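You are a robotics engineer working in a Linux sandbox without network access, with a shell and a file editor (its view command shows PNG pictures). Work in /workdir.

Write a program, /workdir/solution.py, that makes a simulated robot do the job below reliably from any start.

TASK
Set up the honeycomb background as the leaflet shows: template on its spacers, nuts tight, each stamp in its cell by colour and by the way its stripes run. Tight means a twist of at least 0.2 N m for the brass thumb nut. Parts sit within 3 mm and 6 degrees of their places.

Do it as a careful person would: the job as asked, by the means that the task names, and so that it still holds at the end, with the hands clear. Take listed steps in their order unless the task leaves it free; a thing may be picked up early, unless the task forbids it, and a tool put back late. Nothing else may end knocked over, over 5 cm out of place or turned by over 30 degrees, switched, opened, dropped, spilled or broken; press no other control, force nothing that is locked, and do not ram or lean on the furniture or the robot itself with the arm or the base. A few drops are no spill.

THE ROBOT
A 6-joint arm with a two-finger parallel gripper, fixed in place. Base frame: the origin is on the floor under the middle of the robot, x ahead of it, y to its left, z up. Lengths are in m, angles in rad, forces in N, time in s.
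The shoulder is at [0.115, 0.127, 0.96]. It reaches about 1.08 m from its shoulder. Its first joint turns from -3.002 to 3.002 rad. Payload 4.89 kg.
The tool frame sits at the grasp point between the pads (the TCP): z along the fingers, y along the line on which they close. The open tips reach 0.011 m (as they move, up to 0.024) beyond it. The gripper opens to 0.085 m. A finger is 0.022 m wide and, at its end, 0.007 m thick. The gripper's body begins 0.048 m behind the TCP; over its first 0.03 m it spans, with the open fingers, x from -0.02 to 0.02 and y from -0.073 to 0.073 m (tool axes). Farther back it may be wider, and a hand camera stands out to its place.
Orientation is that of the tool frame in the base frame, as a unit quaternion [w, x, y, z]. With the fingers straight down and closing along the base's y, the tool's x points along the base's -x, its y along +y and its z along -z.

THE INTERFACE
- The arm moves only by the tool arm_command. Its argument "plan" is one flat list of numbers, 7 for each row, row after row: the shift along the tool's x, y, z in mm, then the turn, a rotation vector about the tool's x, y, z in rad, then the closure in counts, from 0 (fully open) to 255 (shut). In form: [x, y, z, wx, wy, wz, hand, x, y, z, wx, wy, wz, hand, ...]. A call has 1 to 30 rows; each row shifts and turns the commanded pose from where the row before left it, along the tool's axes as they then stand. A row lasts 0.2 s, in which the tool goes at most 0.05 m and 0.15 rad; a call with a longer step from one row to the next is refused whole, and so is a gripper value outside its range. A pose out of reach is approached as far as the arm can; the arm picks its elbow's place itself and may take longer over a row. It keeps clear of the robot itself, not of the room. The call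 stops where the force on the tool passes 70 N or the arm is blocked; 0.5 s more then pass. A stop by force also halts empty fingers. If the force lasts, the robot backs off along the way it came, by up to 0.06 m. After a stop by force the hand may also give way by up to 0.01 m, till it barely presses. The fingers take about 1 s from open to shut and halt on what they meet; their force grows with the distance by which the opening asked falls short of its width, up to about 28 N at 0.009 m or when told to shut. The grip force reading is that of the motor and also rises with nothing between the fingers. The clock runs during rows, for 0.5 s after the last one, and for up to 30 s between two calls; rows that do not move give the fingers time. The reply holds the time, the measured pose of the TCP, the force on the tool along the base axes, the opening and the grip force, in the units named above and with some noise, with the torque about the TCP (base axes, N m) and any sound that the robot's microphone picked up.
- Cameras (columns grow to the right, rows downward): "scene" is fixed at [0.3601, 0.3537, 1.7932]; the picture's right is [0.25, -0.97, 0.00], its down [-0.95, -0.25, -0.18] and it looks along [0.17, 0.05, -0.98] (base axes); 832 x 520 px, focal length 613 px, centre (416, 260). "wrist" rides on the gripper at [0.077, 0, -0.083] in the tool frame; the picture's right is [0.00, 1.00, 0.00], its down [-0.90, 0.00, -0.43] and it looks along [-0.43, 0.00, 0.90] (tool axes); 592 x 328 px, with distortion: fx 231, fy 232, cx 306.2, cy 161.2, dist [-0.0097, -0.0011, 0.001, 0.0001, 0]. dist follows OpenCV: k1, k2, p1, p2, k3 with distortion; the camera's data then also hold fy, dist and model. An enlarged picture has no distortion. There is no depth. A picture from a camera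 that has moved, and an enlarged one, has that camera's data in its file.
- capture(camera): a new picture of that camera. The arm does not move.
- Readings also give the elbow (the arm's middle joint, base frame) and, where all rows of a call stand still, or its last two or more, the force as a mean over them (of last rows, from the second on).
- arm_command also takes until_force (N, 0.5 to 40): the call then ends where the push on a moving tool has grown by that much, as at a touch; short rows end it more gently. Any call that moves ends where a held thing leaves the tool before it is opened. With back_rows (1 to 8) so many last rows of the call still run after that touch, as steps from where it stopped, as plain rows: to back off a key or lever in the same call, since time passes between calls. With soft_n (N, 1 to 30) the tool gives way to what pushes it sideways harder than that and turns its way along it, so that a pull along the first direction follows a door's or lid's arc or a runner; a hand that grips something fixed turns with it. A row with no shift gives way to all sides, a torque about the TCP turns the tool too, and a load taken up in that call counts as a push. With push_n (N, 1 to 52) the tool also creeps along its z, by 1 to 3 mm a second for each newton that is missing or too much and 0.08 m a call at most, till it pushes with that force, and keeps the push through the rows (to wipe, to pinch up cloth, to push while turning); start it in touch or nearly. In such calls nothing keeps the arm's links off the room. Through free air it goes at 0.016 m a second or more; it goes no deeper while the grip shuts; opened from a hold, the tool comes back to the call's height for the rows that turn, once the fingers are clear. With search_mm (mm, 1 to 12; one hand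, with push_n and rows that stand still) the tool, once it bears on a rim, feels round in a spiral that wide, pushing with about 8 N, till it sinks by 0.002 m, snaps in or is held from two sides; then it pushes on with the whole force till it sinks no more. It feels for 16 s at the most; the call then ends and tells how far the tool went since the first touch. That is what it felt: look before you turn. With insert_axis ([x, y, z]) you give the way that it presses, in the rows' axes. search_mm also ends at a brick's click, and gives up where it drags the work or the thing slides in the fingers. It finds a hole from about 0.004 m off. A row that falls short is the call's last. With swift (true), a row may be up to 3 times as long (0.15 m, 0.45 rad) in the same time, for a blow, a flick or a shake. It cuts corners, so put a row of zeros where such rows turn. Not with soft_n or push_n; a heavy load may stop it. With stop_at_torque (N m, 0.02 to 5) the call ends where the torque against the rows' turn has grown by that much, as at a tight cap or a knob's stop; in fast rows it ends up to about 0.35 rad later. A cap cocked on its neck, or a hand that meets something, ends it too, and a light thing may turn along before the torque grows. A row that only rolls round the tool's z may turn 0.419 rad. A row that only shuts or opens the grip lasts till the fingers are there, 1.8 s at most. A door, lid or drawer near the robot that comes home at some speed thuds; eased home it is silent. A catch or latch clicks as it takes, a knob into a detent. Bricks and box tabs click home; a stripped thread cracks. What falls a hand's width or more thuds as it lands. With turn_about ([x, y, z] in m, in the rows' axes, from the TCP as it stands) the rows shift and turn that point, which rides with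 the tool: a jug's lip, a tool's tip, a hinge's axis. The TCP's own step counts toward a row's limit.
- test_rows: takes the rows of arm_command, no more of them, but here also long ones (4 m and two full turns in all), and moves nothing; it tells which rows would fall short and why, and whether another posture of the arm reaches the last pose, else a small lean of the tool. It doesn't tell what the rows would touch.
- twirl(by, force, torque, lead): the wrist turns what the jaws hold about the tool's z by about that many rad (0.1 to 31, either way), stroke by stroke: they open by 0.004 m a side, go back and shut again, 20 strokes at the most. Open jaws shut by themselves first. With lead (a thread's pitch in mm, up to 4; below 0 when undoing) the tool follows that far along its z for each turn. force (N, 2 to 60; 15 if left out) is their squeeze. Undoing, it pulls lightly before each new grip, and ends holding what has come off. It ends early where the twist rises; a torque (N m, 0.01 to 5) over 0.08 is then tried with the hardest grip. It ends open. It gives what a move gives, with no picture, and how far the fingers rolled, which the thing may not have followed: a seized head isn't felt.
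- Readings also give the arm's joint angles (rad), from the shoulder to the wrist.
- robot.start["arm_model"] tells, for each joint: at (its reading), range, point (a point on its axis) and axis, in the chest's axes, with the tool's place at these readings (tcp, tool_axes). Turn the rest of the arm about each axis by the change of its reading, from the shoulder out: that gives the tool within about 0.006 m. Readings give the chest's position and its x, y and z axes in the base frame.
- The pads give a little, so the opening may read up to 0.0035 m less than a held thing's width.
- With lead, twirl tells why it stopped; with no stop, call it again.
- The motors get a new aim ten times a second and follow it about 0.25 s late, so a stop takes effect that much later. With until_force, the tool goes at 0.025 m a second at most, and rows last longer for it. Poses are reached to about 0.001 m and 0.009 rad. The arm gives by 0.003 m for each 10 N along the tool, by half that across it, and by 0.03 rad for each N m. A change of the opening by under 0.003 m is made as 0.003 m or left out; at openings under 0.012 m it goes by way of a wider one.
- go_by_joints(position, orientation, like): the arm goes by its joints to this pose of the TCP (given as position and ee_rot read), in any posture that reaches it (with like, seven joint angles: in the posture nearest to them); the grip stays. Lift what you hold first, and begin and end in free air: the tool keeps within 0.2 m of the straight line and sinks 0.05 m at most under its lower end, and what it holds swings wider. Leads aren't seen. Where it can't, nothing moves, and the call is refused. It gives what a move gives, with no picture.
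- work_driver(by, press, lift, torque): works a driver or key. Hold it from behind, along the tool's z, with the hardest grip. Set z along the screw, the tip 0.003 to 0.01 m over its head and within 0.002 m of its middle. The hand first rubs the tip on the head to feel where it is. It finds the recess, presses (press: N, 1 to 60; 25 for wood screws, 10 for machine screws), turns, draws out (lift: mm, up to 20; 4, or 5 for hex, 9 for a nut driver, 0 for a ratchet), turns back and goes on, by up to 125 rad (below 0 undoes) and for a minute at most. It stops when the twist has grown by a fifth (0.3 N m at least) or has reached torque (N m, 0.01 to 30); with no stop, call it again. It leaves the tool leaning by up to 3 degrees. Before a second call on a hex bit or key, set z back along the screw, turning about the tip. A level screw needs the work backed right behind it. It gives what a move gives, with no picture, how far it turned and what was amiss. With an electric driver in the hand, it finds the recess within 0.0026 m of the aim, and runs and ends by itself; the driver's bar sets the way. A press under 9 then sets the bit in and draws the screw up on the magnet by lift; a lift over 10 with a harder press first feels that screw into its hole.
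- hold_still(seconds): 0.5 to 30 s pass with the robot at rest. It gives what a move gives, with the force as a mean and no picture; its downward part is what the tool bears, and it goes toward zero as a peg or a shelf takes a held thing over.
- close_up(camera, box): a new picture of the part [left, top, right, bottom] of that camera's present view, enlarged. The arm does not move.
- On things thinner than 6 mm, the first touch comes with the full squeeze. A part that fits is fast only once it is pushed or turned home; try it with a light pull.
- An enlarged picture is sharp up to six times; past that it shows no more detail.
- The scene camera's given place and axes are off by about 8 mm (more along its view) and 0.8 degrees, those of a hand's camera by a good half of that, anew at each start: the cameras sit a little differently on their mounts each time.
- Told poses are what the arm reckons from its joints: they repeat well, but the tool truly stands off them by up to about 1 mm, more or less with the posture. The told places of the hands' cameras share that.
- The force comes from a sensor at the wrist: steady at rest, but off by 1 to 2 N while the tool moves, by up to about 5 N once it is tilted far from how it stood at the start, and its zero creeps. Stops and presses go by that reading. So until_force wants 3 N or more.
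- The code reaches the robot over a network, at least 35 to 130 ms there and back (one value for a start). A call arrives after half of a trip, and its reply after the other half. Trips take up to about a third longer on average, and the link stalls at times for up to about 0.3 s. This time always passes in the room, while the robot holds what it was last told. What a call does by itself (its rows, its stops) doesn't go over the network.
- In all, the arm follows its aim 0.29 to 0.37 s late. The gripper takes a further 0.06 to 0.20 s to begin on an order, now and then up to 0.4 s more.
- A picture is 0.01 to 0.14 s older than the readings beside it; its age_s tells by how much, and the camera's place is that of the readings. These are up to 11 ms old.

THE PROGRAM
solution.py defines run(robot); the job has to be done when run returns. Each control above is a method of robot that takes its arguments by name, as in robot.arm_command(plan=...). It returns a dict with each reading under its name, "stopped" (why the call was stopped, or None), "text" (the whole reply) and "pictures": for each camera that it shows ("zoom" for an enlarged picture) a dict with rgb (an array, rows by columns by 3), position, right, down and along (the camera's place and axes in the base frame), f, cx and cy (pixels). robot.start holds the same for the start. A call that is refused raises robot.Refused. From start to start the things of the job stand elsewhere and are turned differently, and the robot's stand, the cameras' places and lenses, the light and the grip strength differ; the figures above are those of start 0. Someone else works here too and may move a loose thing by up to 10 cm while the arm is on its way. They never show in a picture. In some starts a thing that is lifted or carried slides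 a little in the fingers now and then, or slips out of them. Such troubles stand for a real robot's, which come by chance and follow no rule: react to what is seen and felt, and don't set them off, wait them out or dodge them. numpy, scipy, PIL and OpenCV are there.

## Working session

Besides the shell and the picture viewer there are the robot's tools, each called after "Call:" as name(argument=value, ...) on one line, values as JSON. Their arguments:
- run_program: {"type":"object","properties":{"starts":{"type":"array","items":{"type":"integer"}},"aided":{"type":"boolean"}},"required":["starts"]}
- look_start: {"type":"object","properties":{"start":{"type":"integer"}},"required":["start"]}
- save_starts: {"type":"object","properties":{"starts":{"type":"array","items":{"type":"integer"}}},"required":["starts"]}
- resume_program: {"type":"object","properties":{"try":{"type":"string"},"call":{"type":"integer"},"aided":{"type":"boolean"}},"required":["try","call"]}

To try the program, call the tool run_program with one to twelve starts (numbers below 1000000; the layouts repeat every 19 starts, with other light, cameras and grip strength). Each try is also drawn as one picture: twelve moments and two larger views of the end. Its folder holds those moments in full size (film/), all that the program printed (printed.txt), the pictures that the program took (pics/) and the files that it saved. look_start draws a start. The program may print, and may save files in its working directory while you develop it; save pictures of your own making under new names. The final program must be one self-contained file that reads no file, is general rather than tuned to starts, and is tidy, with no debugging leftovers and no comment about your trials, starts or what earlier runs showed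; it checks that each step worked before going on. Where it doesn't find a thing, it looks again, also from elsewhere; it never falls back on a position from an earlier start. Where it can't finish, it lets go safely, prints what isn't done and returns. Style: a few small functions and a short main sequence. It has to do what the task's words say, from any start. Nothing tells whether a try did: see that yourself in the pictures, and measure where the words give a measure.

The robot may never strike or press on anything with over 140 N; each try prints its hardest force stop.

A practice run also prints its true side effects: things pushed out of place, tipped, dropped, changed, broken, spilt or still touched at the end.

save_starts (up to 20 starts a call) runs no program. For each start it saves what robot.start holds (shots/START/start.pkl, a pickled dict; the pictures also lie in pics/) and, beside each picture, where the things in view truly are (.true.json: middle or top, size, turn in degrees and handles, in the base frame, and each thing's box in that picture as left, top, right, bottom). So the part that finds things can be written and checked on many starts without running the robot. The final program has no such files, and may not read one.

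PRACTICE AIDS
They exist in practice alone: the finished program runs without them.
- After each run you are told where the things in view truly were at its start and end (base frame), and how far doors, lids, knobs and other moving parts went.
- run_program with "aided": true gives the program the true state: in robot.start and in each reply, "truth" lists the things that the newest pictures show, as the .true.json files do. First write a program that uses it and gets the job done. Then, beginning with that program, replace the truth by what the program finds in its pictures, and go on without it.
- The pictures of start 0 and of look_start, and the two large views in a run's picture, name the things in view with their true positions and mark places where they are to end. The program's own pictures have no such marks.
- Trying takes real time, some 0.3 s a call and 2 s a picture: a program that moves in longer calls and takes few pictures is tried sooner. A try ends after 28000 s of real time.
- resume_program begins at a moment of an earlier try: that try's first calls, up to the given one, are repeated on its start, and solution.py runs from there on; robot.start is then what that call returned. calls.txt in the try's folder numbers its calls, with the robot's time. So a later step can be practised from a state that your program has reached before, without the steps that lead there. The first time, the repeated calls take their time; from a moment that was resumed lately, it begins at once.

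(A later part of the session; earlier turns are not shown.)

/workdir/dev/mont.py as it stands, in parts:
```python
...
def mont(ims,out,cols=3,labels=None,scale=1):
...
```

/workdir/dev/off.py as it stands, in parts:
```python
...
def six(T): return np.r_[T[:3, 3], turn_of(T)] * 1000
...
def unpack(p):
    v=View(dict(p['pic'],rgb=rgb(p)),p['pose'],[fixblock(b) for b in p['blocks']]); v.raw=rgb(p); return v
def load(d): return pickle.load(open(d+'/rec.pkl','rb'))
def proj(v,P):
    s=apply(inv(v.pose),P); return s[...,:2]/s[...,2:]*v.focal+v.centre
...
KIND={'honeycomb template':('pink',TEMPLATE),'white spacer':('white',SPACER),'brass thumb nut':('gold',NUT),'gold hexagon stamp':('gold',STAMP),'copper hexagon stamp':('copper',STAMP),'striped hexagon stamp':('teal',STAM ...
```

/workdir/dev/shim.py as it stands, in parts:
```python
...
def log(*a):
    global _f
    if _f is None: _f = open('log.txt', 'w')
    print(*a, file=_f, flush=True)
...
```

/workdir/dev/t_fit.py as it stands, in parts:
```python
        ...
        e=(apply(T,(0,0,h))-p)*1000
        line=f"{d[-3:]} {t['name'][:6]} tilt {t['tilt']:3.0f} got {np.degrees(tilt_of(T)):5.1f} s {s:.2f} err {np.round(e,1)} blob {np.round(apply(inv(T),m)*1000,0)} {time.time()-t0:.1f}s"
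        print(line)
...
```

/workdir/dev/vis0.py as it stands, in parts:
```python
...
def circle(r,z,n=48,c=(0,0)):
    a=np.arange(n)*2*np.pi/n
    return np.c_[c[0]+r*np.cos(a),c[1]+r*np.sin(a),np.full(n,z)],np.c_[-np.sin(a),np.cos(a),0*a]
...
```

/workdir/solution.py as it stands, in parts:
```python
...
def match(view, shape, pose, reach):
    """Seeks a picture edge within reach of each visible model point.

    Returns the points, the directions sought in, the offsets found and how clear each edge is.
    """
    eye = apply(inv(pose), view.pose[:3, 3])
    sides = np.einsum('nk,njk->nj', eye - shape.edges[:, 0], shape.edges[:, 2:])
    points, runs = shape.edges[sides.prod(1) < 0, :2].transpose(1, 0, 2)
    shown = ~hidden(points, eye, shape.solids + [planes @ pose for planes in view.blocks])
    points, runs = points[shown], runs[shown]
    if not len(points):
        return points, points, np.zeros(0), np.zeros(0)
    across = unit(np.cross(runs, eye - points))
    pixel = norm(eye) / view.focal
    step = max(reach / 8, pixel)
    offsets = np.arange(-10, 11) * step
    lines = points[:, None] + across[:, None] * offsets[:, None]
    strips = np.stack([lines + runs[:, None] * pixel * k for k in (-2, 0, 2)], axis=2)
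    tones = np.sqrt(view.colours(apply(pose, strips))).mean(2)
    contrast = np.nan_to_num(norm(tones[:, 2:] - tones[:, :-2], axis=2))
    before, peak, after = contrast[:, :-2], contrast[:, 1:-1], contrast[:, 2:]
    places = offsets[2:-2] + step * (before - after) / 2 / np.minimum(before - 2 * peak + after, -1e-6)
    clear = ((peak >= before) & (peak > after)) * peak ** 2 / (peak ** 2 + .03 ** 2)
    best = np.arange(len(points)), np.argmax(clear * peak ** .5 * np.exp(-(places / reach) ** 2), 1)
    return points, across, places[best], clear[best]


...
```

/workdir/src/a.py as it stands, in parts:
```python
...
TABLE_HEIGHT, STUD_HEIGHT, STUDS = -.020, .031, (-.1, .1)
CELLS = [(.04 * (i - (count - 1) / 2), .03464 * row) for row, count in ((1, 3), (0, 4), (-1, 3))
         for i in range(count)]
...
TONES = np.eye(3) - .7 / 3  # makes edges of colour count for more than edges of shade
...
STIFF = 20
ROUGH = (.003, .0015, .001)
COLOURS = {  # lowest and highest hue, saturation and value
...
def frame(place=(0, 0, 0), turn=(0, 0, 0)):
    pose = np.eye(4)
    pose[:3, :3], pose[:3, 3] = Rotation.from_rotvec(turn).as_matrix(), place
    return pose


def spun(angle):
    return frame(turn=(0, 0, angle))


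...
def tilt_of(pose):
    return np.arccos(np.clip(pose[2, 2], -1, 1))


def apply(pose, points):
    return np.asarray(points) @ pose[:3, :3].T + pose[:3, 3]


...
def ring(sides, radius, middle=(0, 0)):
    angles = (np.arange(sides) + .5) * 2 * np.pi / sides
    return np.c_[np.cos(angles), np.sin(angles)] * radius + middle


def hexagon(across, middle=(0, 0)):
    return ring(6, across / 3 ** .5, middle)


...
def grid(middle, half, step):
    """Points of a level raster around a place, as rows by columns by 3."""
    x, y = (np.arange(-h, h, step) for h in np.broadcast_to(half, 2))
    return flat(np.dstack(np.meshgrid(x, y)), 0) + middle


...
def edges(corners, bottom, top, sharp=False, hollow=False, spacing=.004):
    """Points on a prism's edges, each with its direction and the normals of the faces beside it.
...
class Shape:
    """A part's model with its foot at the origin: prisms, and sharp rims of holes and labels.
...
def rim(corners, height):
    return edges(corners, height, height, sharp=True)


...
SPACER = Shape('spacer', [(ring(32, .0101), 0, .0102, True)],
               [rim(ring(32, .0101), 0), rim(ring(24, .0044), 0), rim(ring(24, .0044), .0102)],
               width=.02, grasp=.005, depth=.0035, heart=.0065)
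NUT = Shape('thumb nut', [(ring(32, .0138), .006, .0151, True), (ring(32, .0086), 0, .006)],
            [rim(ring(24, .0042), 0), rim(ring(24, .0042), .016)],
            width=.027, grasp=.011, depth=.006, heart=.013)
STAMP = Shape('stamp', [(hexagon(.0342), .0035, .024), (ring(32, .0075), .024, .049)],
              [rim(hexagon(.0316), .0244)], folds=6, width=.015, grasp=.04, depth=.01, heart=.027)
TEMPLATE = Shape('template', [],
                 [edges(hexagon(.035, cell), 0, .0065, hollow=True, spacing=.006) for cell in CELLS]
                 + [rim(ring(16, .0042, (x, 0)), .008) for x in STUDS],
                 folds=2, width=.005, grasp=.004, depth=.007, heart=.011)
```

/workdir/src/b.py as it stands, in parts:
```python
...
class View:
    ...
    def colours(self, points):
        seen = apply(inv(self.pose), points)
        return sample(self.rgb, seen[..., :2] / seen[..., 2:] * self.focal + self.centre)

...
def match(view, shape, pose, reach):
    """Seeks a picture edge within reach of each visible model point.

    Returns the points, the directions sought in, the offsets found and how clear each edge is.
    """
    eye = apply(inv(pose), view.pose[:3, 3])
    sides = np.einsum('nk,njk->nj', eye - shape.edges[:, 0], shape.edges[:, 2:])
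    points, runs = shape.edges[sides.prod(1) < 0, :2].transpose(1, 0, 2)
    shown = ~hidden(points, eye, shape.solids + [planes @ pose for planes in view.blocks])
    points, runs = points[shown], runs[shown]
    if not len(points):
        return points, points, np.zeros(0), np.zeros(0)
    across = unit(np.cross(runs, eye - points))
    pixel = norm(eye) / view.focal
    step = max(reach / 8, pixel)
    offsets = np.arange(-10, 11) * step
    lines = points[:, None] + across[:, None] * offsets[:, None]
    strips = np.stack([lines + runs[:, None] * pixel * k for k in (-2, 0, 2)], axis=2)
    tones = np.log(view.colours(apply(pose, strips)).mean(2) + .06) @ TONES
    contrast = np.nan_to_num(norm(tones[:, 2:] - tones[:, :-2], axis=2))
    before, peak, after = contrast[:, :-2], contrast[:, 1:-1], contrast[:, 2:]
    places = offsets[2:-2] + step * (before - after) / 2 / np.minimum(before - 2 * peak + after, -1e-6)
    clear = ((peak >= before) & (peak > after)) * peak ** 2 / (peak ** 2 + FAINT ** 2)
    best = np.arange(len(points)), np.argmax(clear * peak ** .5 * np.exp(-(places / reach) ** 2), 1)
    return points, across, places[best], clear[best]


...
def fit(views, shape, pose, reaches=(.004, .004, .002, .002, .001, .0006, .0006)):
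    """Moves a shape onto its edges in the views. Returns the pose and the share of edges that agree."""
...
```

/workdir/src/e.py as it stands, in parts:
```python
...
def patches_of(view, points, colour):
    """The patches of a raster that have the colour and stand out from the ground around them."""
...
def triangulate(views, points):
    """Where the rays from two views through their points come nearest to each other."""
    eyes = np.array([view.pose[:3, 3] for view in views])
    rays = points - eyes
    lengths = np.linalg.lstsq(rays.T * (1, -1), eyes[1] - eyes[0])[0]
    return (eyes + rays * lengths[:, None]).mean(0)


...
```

```bash
cd /workdir; cat dev/mont.py; cat dev/t_nut.py
```

```text
import sys,pickle,numpy as np
from PIL import Image,ImageDraw
def mont(ims,out,cols=3,labels=None,scale=1):
    w=int(max(i.shape[1] for i in ims)*scale);h=int(max(i.shape[0] for i in ims)*scale)
    im=Image.new('RGB',(w*cols,h*((len(ims)+cols-1)//cols)))
    for k,i in enumerate(ims):
        p=Image.fromarray(np.ascontiguousarray(i).astype(np.uint8))
        if scale!=1: p=p.resize((int(p.width*scale),int(p.height*scale)),Image.LANCZOS)
        if labels: ImageDraw.Draw(p).text((3,3),str(labels[k]),fill=(255,255,0))
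        im.paste(p,(w*(k%cols),h*(k//cols)))
    im.save(out)
if __name__=='__main__':
    L=pickle.load(open(sys.argv[1]+'/log.pkl','rb'))
    idx=eval(sys.argv[2]) if len(sys.argv)>2 else range(len(L))
    idx=[i for i in idx if i<len(L)]
    print([(i,l['tag']) for i,l in enumerate(L)] if len(sys.argv)<=2 else '')
    mont([L[i]['pic']['rgb'] for i in idx],'/tmp/m.png',int(sys.argv[3]) if len(sys.argv)>3 else 3,[f"{i} {L[i]['tag']}" for i in idx])
exec(open('/workdir/dev/off.py').read())
runs=sorted(glob.glob('runs/014_*'))+['runs/013_start117']
ims=[];lab=[]
for d in runs:
    R=load(d); tr=[r for r in R if r['tag']=='truth'][0]
    for r in R:
        if r['tag']!='part' or 'nut' not in r['thing']['name'] or r['thing']['tilt']<30: continue
        t=r['thing']; S=NUT; V=[unpack(p) for p in r['views']]; p=apply(inv(tr['origin']),t['centre'])
        best=max((fit(V,S,frame(p)@spun(a)@frame(turn=(np.radians(t['tilt']),0,0))@frame((0,0,-.008)),(.002,.002,.001,.001,.001,.0006,.0006)) for a in np.arange(-.8,.8,.1)),key=lambda f:f[1])
        T,s=best; print(d[-3:],t['tilt'],np.degrees(tilt_of(T)),s,T[:3,2],(apply(T,(0,0,.008))-p)*1000)
        v=V[0]; c=proj(v,apply(T,(0,0,.01))).astype(int); k=3
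        im=cv2.resize(v.raw,None,fx=k,fy=k,interpolation=cv2.INTER_CUBIC); P,N,dd,cc=match(v,S,T,.0006)
        for u,a,b in zip(proj(v,apply(T,P)),dd,cc): cv2.circle(im,tuple(((u+.5)*k).astype(int).tolist()),1,(0,0,255) if b*np.exp(-(a/.0004)**2)>.5 else (255,0,0),-1)
        ims.append(im[(c[1]-65)*k:(c[1]+65)*k,(c[0]-70)*k:(c[0]+70)*k])
mont(ims,'/tmp/m.png',3)
```

View /workdir/start0/pics/000_scene.png

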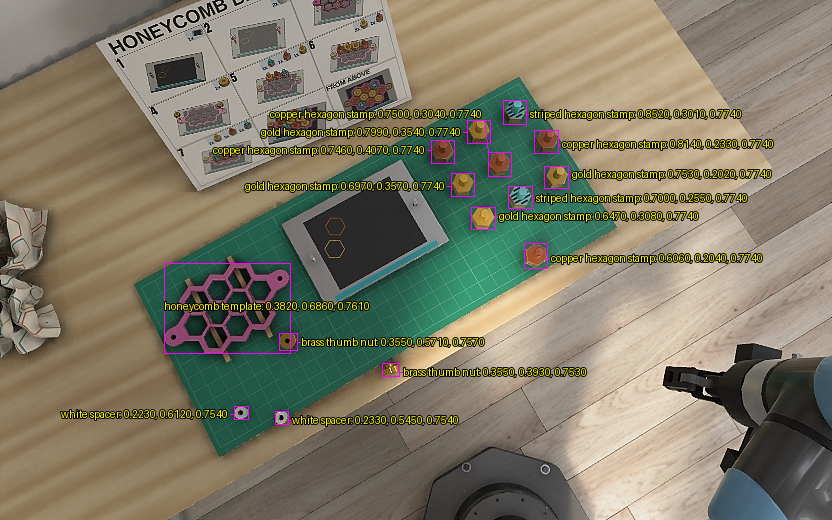

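```bash
cd /workdir; python - <<'E'
import re
a=open('src/a.py').read()
a=re.sub(r"TONES = .*\nFAINT = .*\nSTIFF = .*\nROUGH = .*\n","",a); open('src/a.py','w').write(a)
b=open('src/b.py').read()
b=b.replace("np.log(view.colours(apply(pose, strips)).mean(2) + .06) @ TONES","np.sqrt(view.colours(apply(pose, strips))).mean(2)").replace("FAINT ** 2",".03 ** 2").replace("* STIFF","* 20"); open('src/b.py','w').write(b)
e=open('src/e.py').read().replace("ROUGH","(.003, .0015, .001)"); open('src/e.py','w').write(e)
E
export OMP_NUM_THREADS=1; python dev/t_fit.py nut; python dev/t_nut.py
```

```text
114 brass  tilt   0 got   0.4 s 0.84 err [ 0.   0.6 -0.2] blob [-0.  0. 15.] 0.0s
114 brass  tilt  90 got 135.4 s 0.38 err [0.8 2.  1.3] blob [-3. -3. 11.] 1.7s
118 brass  tilt  47 got  46.1 s 0.81 err [-1.2  0.2 -0.7] blob [-0. -0. 11.] 0.0s
118 brass  tilt   0 got   1.3 s 0.77 err [-0.7  0.8 -0.5] blob [-0.  0. 15.] 0.0s
124 brass  tilt  14 got  13.2 s 0.83 err [ 0.2 -0.6 -0.7] blob [-0.  0. 12.] 0.0s
124 brass  tilt   0 got   0.9 s 0.79 err [ 0.9 -0.8 -0.1] blob [-0. -0. 12.] 0.0s
125 brass  tilt  12 got  11.8 s 0.79 err [ 0.  -0.1 -0.8] blob [-0.  1. 11.] 0.0s
125 brass  tilt   0 got   0.1 s 0.80 err [ 0.3 -1.1 -0.8] blob [-1.  3.  8.] 0.0s
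126 brass  tilt   0 got   0.2 s 0.85 err [ 0.1  0.6 -0.7] blob [-0. -0. 15.] 0.0s
126 brass  tilt  53 got  52.8 s 0.80 err [ 0.8  1.  -0.7] blob [-0. -1. 12.] 1.6s
127 brass  tilt   0 got   0.2 s 0.84 err [ 0.1 -0.   0.2] blob [ 0.  0. 15.] 0.0s
127 brass  tilt  90 got 120.1 s 0.37 err [0.7 2.5 1.6] blob [ 0.  1. 11.] 1.7s
131 brass  tilt  48 got  47.4 s 0.86 err [-1.7  0.  -0.5] blob [-0.  0. 13.] 1.7s
131 brass  tilt   0 got   0.4 s 0.83 err [-1.2  0.4 -0.5] blob [ 0. -1. 12.] 0.0s
117 brass  tilt  90 got  92.3 s 0.37 err [ 0.9 -4.3  0.4] blob [-0.  1. 12.] 1.7s
117 brass  tilt   0 got   0.1 s 0.80 err [ 0.6 -0.1  0.7] blob [ 0. -0. 15.] 0.0s
114 90 88.63431266687415 0.7701447669495829 [-0.16 -0.99  0.02] [ 0.31  0.87 -0.36]
118 47 46.049437241578026 0.8043164559537523 [ 0.01 -0.72  0.69] [-1.22  0.18 -0.73]
126 53 52.815867772335196 0.8056316059111558 [ 0.  -0.8  0.6] [ 0.85  0.95 -0.7 ]
127 90 88.91860201556392 0.7441136906675462 [ 0.07 -1.    0.02] [ 0.49 -0.21 -0.33]
131 48 47.35563959056596 0.8608312434618001 [ 0.   -0.74  0.68] [-1.69  0.01 -0.53]
117 90 89.19715162504988 0.6290908258707463 [ 0.11 -0.99  0.01] [0.52 0.6  0.41]
```

View /tmp/m.png

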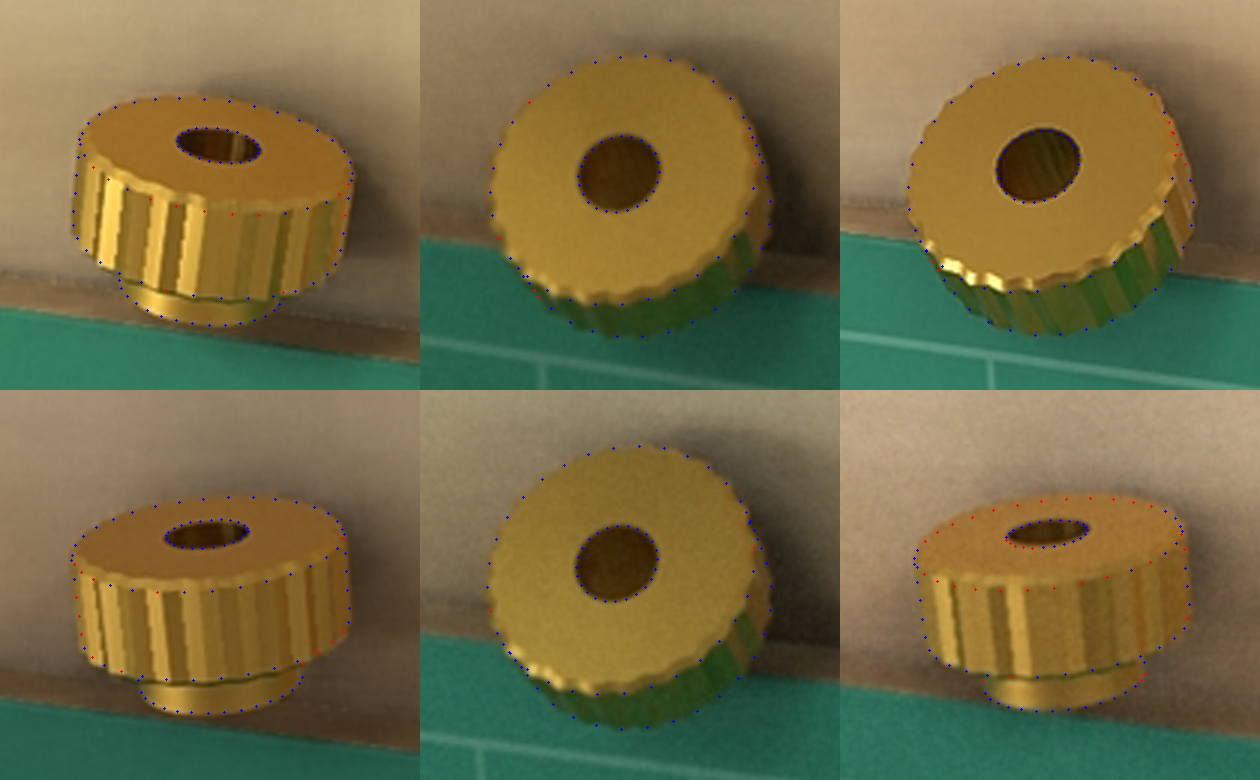

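```bash
cd /workdir; cat > dev/t_search.py <<'E'
exec(open('/workdir/dev/off.py').read())
import time
def best_pose(views, shape, middle, seed=0):
    chance=np.random.default_rng(seed)
    heart=frame((0,0,shape.heart)); found=[]
    for stage,count in enumerate((12,60,60,60,60)):
        leaders=[p for p,_ in found[-4:]]
        for i in range(count):
            shift=frame(chance.normal(0,.003,3))
            if stage==0: guess=frame(middle)@shift@spun(chance.uniform(0,7))
            elif i%2: guess=frame(middle,Rotation.random(random_state=chance).as_rotvec())@shift
            else: guess=leaders[chance.integers(4)]@heart@frame(turn=chance.normal(0,.3,3))@shift
            found.append(fit(views,shape,guess@inv(heart),RE))
        found.sort(key=share_of)
        if found[-1][1]>.62 and found[-1][1]-found[-3][1]<.03: break
    return found[-1]
RE=eval(sys.argv[3]) if len(sys.argv)>3 else (.004,.003,.002,.0015,.001,.0006)
runs=sorted(glob.glob('runs/014_*'))+['runs/013_start117']
for d in runs:
    R=load(d); tr=[r for r in R if r['tag']=='truth'][0]
    for r in R:
        if r['tag']!='part' or sys.argv[1] not in r['thing']['name'] or r['thing']['tilt']<float(sys.argv[2]): continue
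        t=r['thing']; c,S=KIND[t['name']]; V=[unpack(p) for p in r['views']]; p=apply(inv(tr['origin']),t['centre'])
        G=grid(r['q'],.13 if S is TEMPLATE else .05,.001); M=[]
        for v in V:
            P=[x for x in patches_of(v,G,c) if len(x)>60]
            M.append(min((x.mean(0) for x in P),key=lambda m:norm(m-r['q'])) if P else r['q'])
        m=triangulate(V,np.array(M)); out=''
        for seed in range(4):
            t0=time.time(); T,s=best_pose(V,S,m,seed)
            h={SPACER:.005,NUT:.008,STAMP:.025,TEMPLATE:.004}[S]
            e=(apply(T,(0,0,h))-p)*1000
            out+=f" | {np.degrees(tilt_of(T)):5.1f} {s:.2f} {norm(e):.1f} {time.time()-t0:.1f}s"
        print(d[-3:],t['name'][:6],f"{t['tilt']:3.0f}",out,np.round(apply(inv(T),m)*1000,0))
E
export OMP_NUM_THREADS=1; python dev/t_search.py nut 20
```

```text
114 brass   90  |  88.6 0.77 1.0 3.8s |  88.6 0.77 1.0 3.0s |  88.6 0.77 1.0 3.8s |  88.6 0.77 1.0 2.7s [ 3. -0.  6.]
118 brass   47  |  46.1 0.80 1.5 0.2s |  46.2 0.81 1.4 1.0s |  46.1 0.81 1.4 1.1s |  46.1 0.81 1.4 0.2s [ 0.  0. 11.]
126 brass   53  |  52.8 0.81 1.5 0.2s |  52.7 0.80 1.5 0.2s |  52.8 0.81 1.5 1.1s |  52.8 0.81 1.4 1.1s [-1.  0. 12.]
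127 brass   90  |  88.8 0.74 0.6 3.1s |  88.8 0.74 0.6 3.1s |  89.0 0.73 0.7 3.2s |  88.8 0.74 0.6 2.0s [-1.  0.  8.]
131 brass   48  |  47.3 0.86 1.8 0.2s |  47.4 0.87 1.8 1.1s |  47.4 0.86 1.8 1.0s |  47.4 0.86 1.8 0.2s [ 0. -0. 13.]
117 brass   90  |  89.1 0.63 0.9 3.0s |  89.2 0.63 0.9 3.2s |  89.1 0.63 0.9 3.2s |  89.2 0.63 0.9 2.2s [-0.  0.  9.]
```

```bash
cd /workdir; export OMP_NUM_THREADS=1; (python dev/t_search.py spacer 0 > /tmp/o1 &  python dev/t_search.py stamp 0 > /tmp/o2; wait); cat /tmp/o1 /tmp/o2
```

```text
114 white    0  |   0.4 0.96 0.4 0.2s |   0.4 0.96 0.4 0.2s |   0.3 0.96 0.5 0.2s |   0.3 0.96 0.5 0.2s [0. 1. 7.]
114 white    0  |   0.2 0.95 0.4 0.2s |   0.2 0.95 0.4 0.2s |   0.2 0.95 0.4 0.2s |   0.2 0.95 0.4 0.2s [-0. -1.  7.]
118 white    0  |   0.7 0.81 0.8 0.2s |   0.7 0.81 0.8 0.2s |   0.7 0.81 0.8 0.2s |   0.7 0.81 0.8 0.2s [ 0. -0.  7.]
118 white    0  |   0.3 0.92 1.2 0.2s |   0.3 0.92 1.2 0.2s |   0.3 0.92 1.2 0.2s |   0.3 0.92 1.2 0.2s [-0. -1.  7.]
124 white   90  |  90.9 0.80 1.0 2.1s |  90.9 0.79 1.0 2.0s |  90.9 0.80 1.0 2.1s |  90.8 0.79 1.0 2.1s [-4. -1.  5.]
124 white    0  |   0.5 0.93 0.8 0.2s |   0.5 0.93 0.8 0.2s |   0.4 0.93 0.8 0.2s |   0.4 0.93 0.8 0.2s [0. 1. 7.]
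125 white    0  |   0.3 0.96 0.8 0.2s |   0.3 0.96 0.8 0.2s |   0.3 0.96 0.8 0.2s |   0.3 0.96 0.8 0.2s [0. 0. 6.]
125 white    0  |   0.5 0.95 1.4 0.2s |   0.5 0.95 1.4 0.2s |   0.5 0.95 1.4 0.2s |   0.5 0.95 1.4 0.2s [ 0. -0.  6.]
126 white    0  |   0.5 0.94 0.8 0.2s |   0.4 0.94 0.8 0.2s |   0.5 0.94 0.8 0.2s |   0.5 0.94 0.8 0.2s [-0.  0.  6.]
126 white    0  |   0.4 0.92 0.5 0.2s |   0.4 0.91 0.5 0.2s |   0.3 0.91 0.5 0.2s |   0.3 0.91 0.5 0.2s [-0. -0.  6.]
127 white   90  |  90.8 0.89 0.7 2.2s |  90.8 0.89 0.7 2.1s |  90.8 0.89 0.7 4.1s |  90.8 0.89 0.7 2.2s [-4. -2.  4.]
127 white    0  |   0.9 0.88 0.8 0.2s |   0.9 0.88 0.8 0.2s |   0.9 0.88 0.8 0.2s |   0.9 0.88 0.8 0.2s [ 0. -0.  8.]
131 white    0  |   0.6 0.89 1.2 0.2s |   0.5 0.89 1.2 0.2s |   0.5 0.89 1.2 0.2s |   0.5 0.89 1.2 0.2s [ 1. -0.  7.]
131 white   31  |  31.6 0.80 0.8 0.2s |  31.6 0.80 0.8 0.2s |  31.6 0.80 0.8 0.2s |  31.6 0.80 0.8 1.2s [ 1. -0.  8.]
117 white   90  |  90.7 0.85 1.5 2.3s |  90.6 0.85 1.5 2.2s |  90.6 0.85 1.5 2.1s |  90.6 0.85 1.5 2.0s [-3. -0.  5.]
117 white    0  |   0.3 0.88 1.3 0.2s |   0.3 0.88 1.3 0.2s |   0.3 0.88 1.3 0.2s |   0.3 0.89 1.3 0.2s [0. 1. 7.]
114 copper   0  |   0.3 0.82 0.8 0.3s |   0.3 0.82 0.8 0.2s |   0.3 0.82 0.8 0.2s |   0.3 0.82 0.8 0.2s [-0.  0. 27.]
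114 copper   0  |   0.4 0.81 0.6 0.3s |   0.4 0.81 0.6 0.2s |   0.4 0.81 0.6 0.2s |   0.5 0.81 0.6 0.2s [-0.  0. 27.]
114 stripe   0  |   0.2 0.87 0.8 0.3s |   0.2 0.87 0.8 0.2s |   0.2 0.87 0.8 1.3s |   0.2 0.87 0.8 1.3s [-1. -2. 36.]
114 gold h   0  |   0.1 0.75 1.0 0.2s |   0.1 0.75 1.0 0.2s |   0.1 0.75 1.0 0.2s |   0.1 0.75 1.0 0.2s [-0.  0. 24.]
114 stripe   0  |   0.1 0.77 0.9 0.2s |   0.2 0.77 0.9 0.2s |   0.2 0.77 0.9 1.3s |   0.2 0.77 0.9 1.4s [-1. -3. 37.]
114 copper   0  |   0.3 0.84 0.8 0.3s |   0.3 0.84 0.8 0.3s |   0.3 0.84 0.8 0.2s |   0.3 0.84 0.8 0.2s [-0. -1. 25.]
118 gold h   0  |   0.1 0.70 0.5 0.3s |   0.1 0.70 0.5 0.2s |   0.1 0.70 0.5 0.3s |   0.1 0.70 0.5 0.2s [-0.  0. 24.]
118 copper   0  |   0.0 0.69 1.3 0.2s |   0.1 0.68 1.3 0.2s |   0.0 0.68 1.3 0.3s |   0.1 0.68 1.3 0.3s [-0. -0. 27.]
118 stripe   0  |   0.2 0.78 0.9 0.3s |   0.2 0.79 0.8 0.3s |   0.2 0.79 0.8 0.3s |   0.2 0.79 0.8 0.3s [-1. -0. 34.]
118 gold h   0  |   0.1 0.72 0.4 0.3s |   0.1 0.72 0.4 0.3s |   0.1 0.72 0.4 0.3s |   0.1 0.72 0.4 0.3s [-0.  0. 24.]
118 stripe   0  |   0.1 0.79 0.7 0.2s |   0.1 0.79 0.7 0.2s |   0.1 0.79 0.7 0.3s |   0.1 0.79 0.7 0.3s [-1.  3. 36.]
118 gold h   0  |   0.8 0.58 0.7 5.1s |   0.8 0.58 0.7 4.9s |   0.9 0.58 0.7 5.1s |   0.8 0.58 0.8 5.1s [ 0. -0. 28.]
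124 gold h   0  |   0.3 0.78 1.0 0.3s |   0.3 0.78 1.0 0.2s |   0.3 0.78 1.0 0.2s |   0.3 0.78 1.0 0.2s [-0.  0. 27.]
124 copper  22  |  21.6 0.72 1.0 1.4s |  21.6 0.73 1.0 1.5s |  21.6 0.73 1.0 1.5s |  21.6 0.73 1.0 1.5s [-0. -1. 25.]
124 stripe   0  |   0.4 0.88 1.1 0.2s |   0.4 0.89 1.1 0.3s |   0.4 0.88 1.1 0.2s |   0.4 0.88 1.1 0.2s [ 2.  2. 37.]
124 copper   0  |   0.4 0.79 0.8 0.3s |   0.3 0.79 0.8 0.2s |   0.3 0.79 0.8 0.2s |   0.4 0.79 0.8 0.2s [ 0. -0. 27.]
124 stripe   0  |   0.4 0.83 0.9 0.2s |   0.4 0.83 0.9 0.2s |   0.4 0.83 0.9 0.2s |   0.4 0.83 0.9 0.2s [-2.  2. 37.]
124 gold h   0  |   0.3 0.67 1.1 0.2s |   0.3 0.67 1.1 0.2s |   0.3 0.67 1.1 0.2s |   0.3 0.67 1.1 0.2s [ 0. -0. 28.]
125 copper   0  |   0.3 0.83 1.7 0.2s |   0.3 0.83 1.7 0.2s |   0.3 0.83 1.7 0.2s |   0.3 0.83 1.7 0.2s [-0. -0. 27.]
125 copper   0  |   0.4 0.80 1.0 0.2s |   0.4 0.80 1.0 0.2s |   0.4 0.80 1.0 0.2s |   0.4 0.80 1.0 0.2s [ 0. -0. 28.]
125 stripe   0  |   0.5 0.87 1.1 0.2s |   0.4 0.87 1.1 0.2s |   0.4 0.88 1.1 0.2s |   0.5 0.87 1.1 0.2s [-0. -1. 32.]
125 stripe   0  |   0.4 0.85 0.9 0.2s |   0.4 0.85 0.9 0.2s |   0.3 0.85 0.9 0.2s |   0.4 0.85 0.9 0.2s [-1.  0. 34.]
125 copper   0  |   0.2 0.83 1.7 0.2s |   0.2 0.83 1.7 0.2s |   0.2 0.83 1.7 0.2s |   0.2 0.83 1.7 0.2s [-0. -0. 27.]
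125 gold h  19  |  18.6 0.71 1.8 0.2s |  18.6 0.70 1.8 0.2s |  18.6 0.71 1.8 0.2s |  18.6 0.71 1.8 0.2s [ 1. -0. 31.]
126 gold h   0  |   0.2 0.78 0.8 0.2s |   0.2 0.78 0.8 0.2s |   0.2 0.78 0.8 0.2s |   0.2 0.78 0.8 0.2s [-0. -0. 25.]
126 copper  20  |  20.2 0.70 0.9 0.2s |  20.2 0.69 0.9 0.2s |  20.2 0.70 0.9 0.3s |  20.1 0.69 0.9 0.3s [ 1.  0. 25.]
126 stripe   0  |   0.3 0.87 0.4 0.2s |   0.3 0.87 0.4 0.3s |   0.3 0.87 0.4 0.3s |   0.3 0.87 0.4 0.3s [-0.  0. 32.]
126 stripe   0  |   0.2 0.84 0.5 2.5s |   0.2 0.84 0.5 3.6s |   0.2 0.84 0.5 2.6s |   0.2 0.84 0.5 2.6s [-8. -9. 22.]
126 gold h   0  |   1.1 0.61 0.6 4.6s |   1.1 0.61 0.6 5.0s |   1.2 0.61 0.6 5.1s |   1.2 0.62 0.6 4.9s [ 1. -0. 31.]
127 gold h   0  |   0.3 0.75 0.3 0.3s |   0.3 0.75 0.3 0.3s |   0.3 0.75 0.3 0.3s |   0.3 0.75 0.3 0.3s [ 0.  1. 22.]
127 copper   0  |   0.6 0.68 0.9 0.3s |   0.6 0.69 0.9 0.2s |   0.5 0.69 0.9 0.2s |   0.6 0.68 0.9 0.2s [ 0.  0. 27.]
127 stripe   0  |   0.1 0.82 1.6 0.2s |   0.1 0.82 1.6 0.2s |   0.1 0.82 1.6 0.2s |   0.1 0.82 1.6 0.2s [ 0. -0. 32.]
127 stripe   0  |   0.2 0.83 1.0 0.2s |   0.2 0.83 1.0 0.2s |   0.2 0.83 1.0 0.2s |   0.2 0.83 1.0 0.2s [ 0.  0. 33.]
127 gold h   0  |   0.2 0.76 0.7 0.2s |   0.2 0.76 0.7 0.3s |   0.1 0.77 0.7 0.3s |   0.2 0.76 0.7 0.2s [-0. -1. 25.]
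131 copper   0  |   0.7 0.73 1.2 0.3s |   0.7 0.73 1.2 0.3s |   0.7 0.73 1.2 0.3s |   0.7 0.72 1.2 0.2s [ 0.  0. 27.]
131 stripe   0  |   0.2 0.80 1.3 0.2s |   0.2 0.80 1.3 0.3s |   0.2 0.81 1.3 1.4s |   0.2 0.80 1.3 1.4s [-1. -2. 37.]
131 stripe   0  |   0.2 0.83 1.4 0.3s |   0.2 0.83 1.4 0.2s |   0.2 0.82 1.3 1.4s |   0.2 0.83 1.4 1.5s [-3. -0. 37.]
131 gold h  22  |  21.4 0.62 1.7 1.5s |  21.5 0.62 1.7 3.6s |  21.4 0.62 1.7 1.5s |  21.4 0.62 1.7 4.8s [-2.  1. 32.]
117 gold h   0  |   0.4 0.77 1.5 0.2s |   0.4 0.77 1.5 0.3s |   0.4 0.77 1.5 0.2s |   0.4 0.77 1.5 0.2s [-0.  0. 26.]
117 copper   0  |   0.4 0.79 1.6 0.2s |   0.4 0.80 1.6 0.2s |   0.4 0.80 1.6 0.2s |   0.4 0.80 1.6 0.3s [-0.  0. 27.]
117 stripe   0  |   0.2 0.83 0.7 0.3s |   0.2 0.83 0.7 0.3s |   0.2 0.83 0.7 0.3s |   0.2 0.83 0.7 0.2s [ 0. -0. 32.]
117 stripe   0  |   0.3 0.82 1.2 0.3s |   0.3 0.82 1.2 0.3s |   0.3 0.82 1.2 0.2s |   0.2 0.82 1.2 0.2s [ 0. -0. 32.]
117 copper   0  |   0.3 0.81 1.3 0.3s |   0.3 0.81 1.3 0.3s |   0.3 0.81 1.3 0.2s |   0.3 0.81 1.3 0.2s [-0. -0. 26.]
117 gold h   0  |   0.7 0.62 1.4 4.8s |   0.8 0.63 1.4 1.4s |   0.7 0.62 1.4 1.4s |   0.7 0.62 1.4 0.2s [ 0.  0. 28.]
```

```bash
cd /workdir; export OMP_NUM_THREADS=1; cat > dev/t_tpl.py <<'E'
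exec(open('/workdir/dev/off.py').read())
runs=sorted(glob.glob('runs/014_*'))+['runs/013_start117']
ims=[];lab=[]
for d in runs:
    R=load(d); tr=[r for r in R if r['tag']=='truth'][0]
    for r in R:
        if r['tag']!='part' or 'templ' not in r['thing']['name']: continue
        t=r['thing']; S=TEMPLATE; V=[unpack(p) for p in r['views']]; p=apply(inv(tr['origin']),t['centre'])
        T,s=fit(V,S,frame(p-(0,0,.004))); print(d[-3:],s,six(T),p*1000)
        v=V[0]; c=proj(v,apply(T,(0.04,0,.01))).astype(int); k=3
        im=cv2.resize(v.raw,None,fx=k,fy=k,interpolation=cv2.INTER_CUBIC); P,N,dd,cc=match(v,S,T,.0006)
        for u,a,b in zip(proj(v,apply(T,P)),dd,cc): cv2.circle(im,tuple(((u+.5)*k).astype(int).tolist()),2,(0,0,255) if b*np.exp(-(a/.0004)**2)>.5 else (255,255,0),-1)
        ims.append(im)
mont(ims[:1],'/tmp/m.png',1)
E
python dev/t_tpl.py
```

```text
114 0.6450085696653499 [-264.8    -0.11   -2.75   -3.09    1.61    0.37] [-265.2    -0.21    1.28]
118 0.48711655167856643 [-264.64   -0.25   -2.65   -8.95    1.41    1.73] [-264.13    0.08    1.41]
124 0.7025258064487252 [-264.73    0.29   -3.04   -0.86    1.18    0.19] [-265.72    0.08    1.7 ]
125 0.6643871039038856 [-264.91   -0.33   -2.46   -5.85   -0.25    0.48] [-265.35    0.6     2.24]
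126 0.5872337788657578 [-264.93   -0.5    -2.23   -2.29    1.68    1.42] [-265.24   -0.84    1.67]
127 0.6045974506806635 [-265.02   -0.69   -2.33   -7.68    2.35    0.89] [-265.35   -0.71    1.2 ]
131 0.5084707169477203 [-264.81   -0.55   -2.08  -13.28    0.98    0.65] [-264.43   -0.38    2.12]
117 0.5458053994965639 [-265.05   -0.38   -2.51   -5.98    0.92    1.11] [-266.59   -1.04    0.83]
```

View /tmp/m.png

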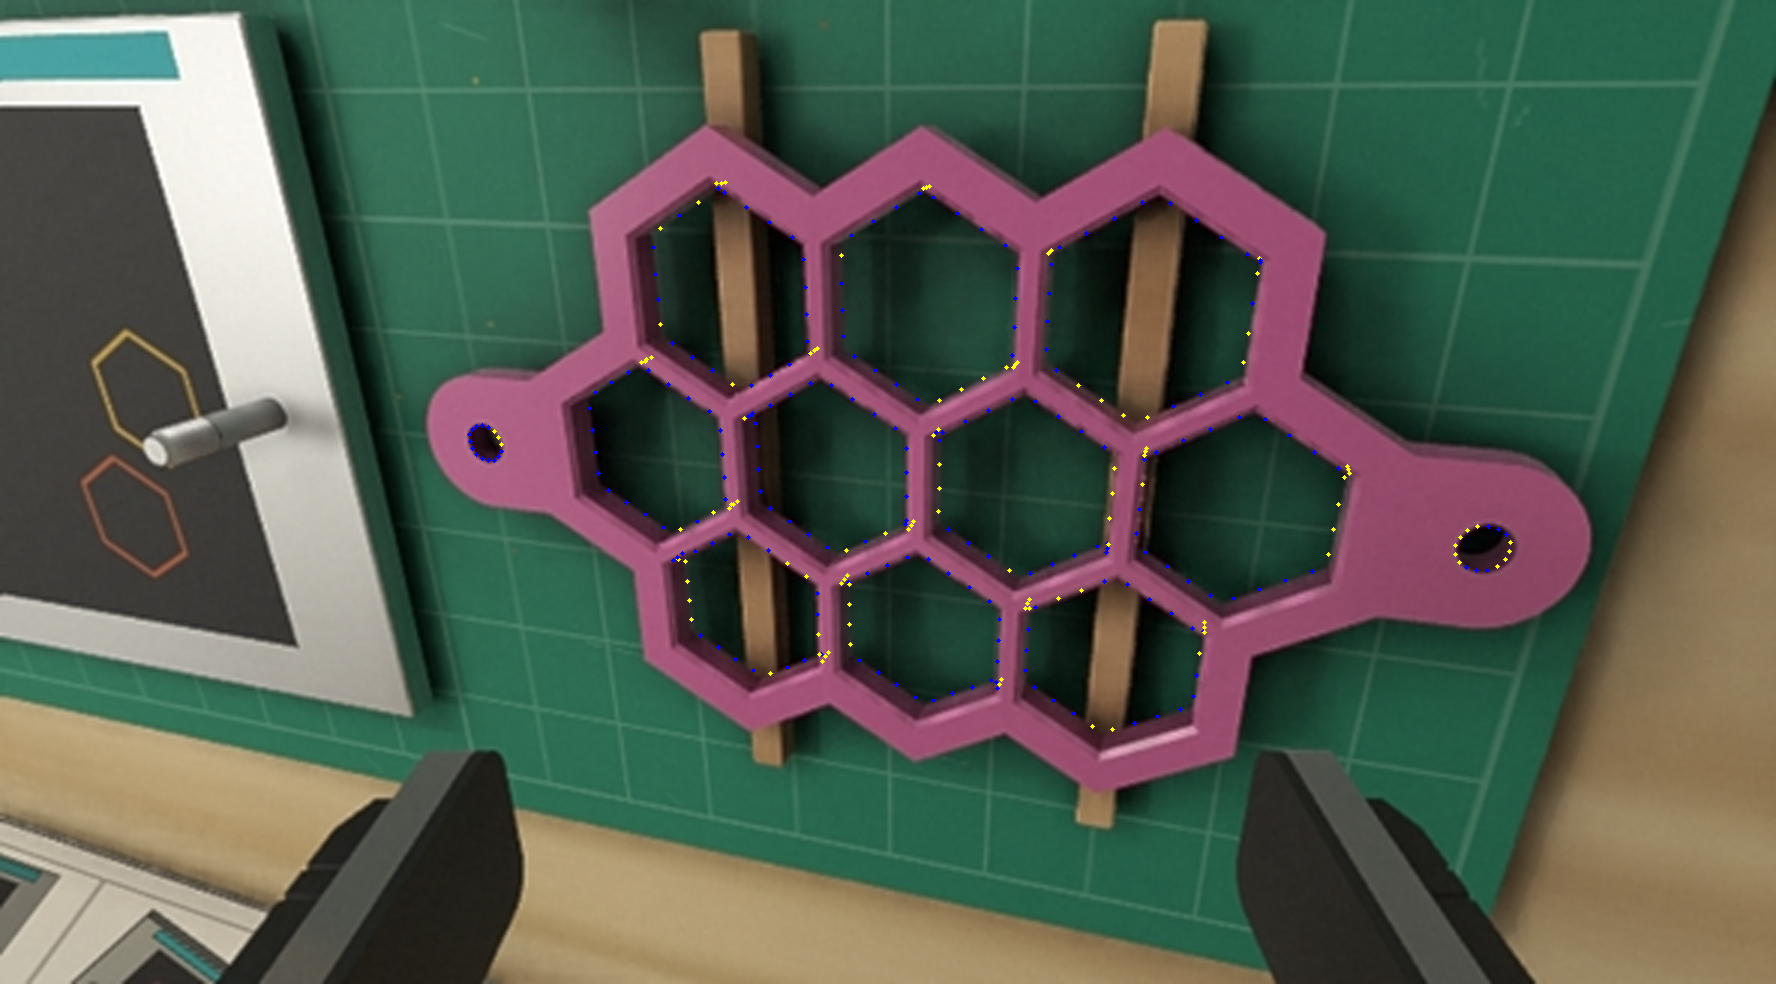

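```bash
cd /workdir; export OMP_NUM_THREADS=1; cat > dev/t_tpl.py <<'E'
exec(open('/workdir/dev/off.py').read())
def model(OUT=.0517,IN=.035,H=.0065,HOLE=.0042,TAB=.015,inner=True):
    outer=np.vstack([edges(hexagon(OUT,c),0,.008,spacing=.005) for c in CELLS])
    outer=outer[(norm(outer[:,:1,:2]-CELLS,axis=2).min(1)>OUT/2-1e-5)&(abs(outer[:,0,1])>.015)&(outer[:,1,2]==0)]
    tabs=np.vstack([edges(ring(24,TAB,(x,0)),0,.008) for x in STUDS]); tabs=tabs[(abs(tabs[:,0,0])>.1)&(tabs[:,1,2]==0)]
    inn=np.vstack([edges(hexagon(IN,cell),0,H,hollow=True,spacing=.007) for cell in CELLS]); inn=inn[inn[:,1,2]==0]
    holes=np.vstack([rim(ring(16,HOLE,(x,0)),.008) for x in STUDS])
    G=dict(outer_top=outer[outer[:,0,2]>0],outer_bot=outer[outer[:,0,2]==0],tab_top=tabs[tabs[:,0,2]>0],tab_bot=tabs[tabs[:,0,2]==0],in_top=inn[inn[:,0,2]>0],in_bot=inn[inn[:,0,2]==0],holes=holes)
    return Shape('t',[],[g for k,g in G.items() if inner or not k.startswith('in')]),{k:Shape('g',[],[g]) for k,g in G.items()}
runs=sorted(glob.glob('runs/014_*'))+['runs/013_start117']
S,G=model(**eval('dict('+sys.argv[1]+')')); acc={k:[] for k in G}; ims=[]
for d in runs:
    R=load(d); tr=[r for r in R if r['tag']=='truth'][0]
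    for r in R:
        if r['tag']!='part' or 'templ' not in r['thing']['name']: continue
        t=r['thing']; V=[unpack(p) for p in r['views']]; p=apply(inv(tr['origin']),t['centre'])
        T,s=fit(V,S,frame(p-(0,0,.004))); print(d[-3:],round(s,2),six(T))
        for k,g in G.items():
            for v in V:
                P,N,dd,cc=match(v,g,T,.001)
                cen=np.array(CELLS+[(-.1,0),(.1,0)]); near=cen[norm(P[:,None,:2]-cen,axis=2).argmin(1)]
                sg=np.sign(((P[:,:2]-near)*N[:,:2]).sum(1)); acc[k]+=list((dd*sg)[cc>.6]*1000)
        v=V[1]; k=2
        im=cv2.resize(v.raw,None,fx=k,fy=k,interpolation=cv2.INTER_CUBIC); P,N,dd,cc=match(v,S,T,.0006)
        for u,a,b in zip(proj(v,apply(T,P)),dd,cc): cv2.circle(im,tuple(((u+.5)*k).astype(int).tolist()),2,(0,0,255) if b*np.exp(-(a/.0004)**2)>.5 else (255,255,0),-1)
        ims.append(im)
for k,a in acc.items(): print(k,len(a),np.percentile(a,[10,25,50,75,90]))
mont(ims[1:2],'/tmp/m.png',1)
E
python dev/t_tpl.py "inner=False"
```

```text
114 0.65 [-264.85   -0.42   -1.83    9.96    0.41    0.25]
118 0.58 [-264.71   -0.78   -1.35   13.99   -0.23    0.16]
124 0.77 [-264.85    0.09   -2.48    7.9    -1.41   -0.81]
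125 0.82 [-264.95   -0.43   -2.09    8.18   -1.77    0.15]
126 0.67 [-264.99   -0.73   -1.9    11.73    0.29    1.26]
127 0.74 [-265.17   -1.     -1.73   11.22   -0.79   -0.16]
131 0.67 [-264.85   -0.77   -1.41   11.82    0.86    0.72]
117 0.62 [-265.14   -0.82   -1.77   16.33   -0.82    0.34]
outer_top 1237 [-0.14 -0.01  0.1   0.31  0.52]
outer_bot 424 [-0.15 -0.02  0.12  0.28  0.44]
tab_top 284 [-0.4  -0.2  -0.04  0.16  0.36]
tab_bot 68 [-0.11 -0.02  0.11  0.21  0.34]
in_top 1227 [-0.53 -0.37 -0.15  0.01  0.16]
in_bot 1650 [-0.86 -0.56 -0.27  0.    0.37]
holes 512 [-0.59 -0.33 -0.09  0.08  0.26]
```

```bash
cd /workdir; export OMP_NUM_THREADS=1; python dev/t_tpl.py "OUT=.0521,IN=.0346"; python dev/t_tpl.py "OUT=.0521,IN=.0344,H=.006,HOLE=.004" | tail -15
```

```text
114 0.7 [-264.81   -0.27   -2.33    8.06   -0.3    -0.05]
118 0.59 [-264.66   -0.57   -1.81    9.64   -1.1    -0.01]
124 0.77 [-264.79    0.2    -2.79    5.14   -0.26   -0.16]
125 0.79 [-264.93   -0.37   -2.27    2.89   -1.42    0.14]
126 0.7 [-264.98   -0.6    -2.05    5.15    0.23    1.18]
127 0.77 [-265.08   -0.85   -1.93    4.66    0.34    0.16]
131 0.66 [-264.88   -0.64   -1.69    3.84   -0.5     0.03]
117 0.65 [-265.04   -0.61   -1.98    8.41   -0.45    0.5 ]
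outer_top 1463 [-0.08  0.    0.1   0.28  0.5 ]
outer_bot 514 [-0.2  -0.09  0.07  0.2   0.41]
tab_top 284 [-0.15 -0.06  0.06  0.24  0.43]
tab_bot 68 [-0.03  0.06  0.16  0.34  0.46]
in_top 1227 [-0.23 -0.1   0.02  0.14  0.29]
in_bot 1650 [-0.54 -0.26 -0.02  0.18  0.55]
holes 512 [-0.48 -0.25 -0.08  0.05  0.16]
114 0.7 [-264.81   -0.27   -2.23    7.21    0.06    0.11]
118 0.61 [-264.65   -0.56   -1.72    8.61   -0.59    0.2 ]
124 0.75 [-264.78    0.2    -2.69    4.41   -0.05    0.07]
125 0.77 [-264.94   -0.37   -2.17    2.16   -1.27    0.13]
126 0.69 [-264.98   -0.61   -1.91    4.16    0.58    1.29]
127 0.76 [-265.08   -0.84   -1.85    3.76    0.43    0.19]
131 0.67 [-264.89   -0.64   -1.63    3.12   -0.28    0.14]
117 0.65 [-265.03   -0.6    -1.89    7.04    0.06    0.62]
outer_top 1463 [-0.1  -0.02  0.08  0.25  0.45]
outer_bot 514 [-0.18 -0.07  0.1   0.22  0.47]
tab_top 284 [-0.21 -0.1   0.02  0.2   0.38]
tab_bot 68 [-0.02  0.08  0.18  0.36  0.5 ]
in_top 1233 [-0.3  -0.14 -0.01  0.13  0.28]
in_bot 1646 [-0.51 -0.21  0.02  0.25  0.63]
holes 512 [-0.3  -0.11  0.06  0.24  0.41]
```

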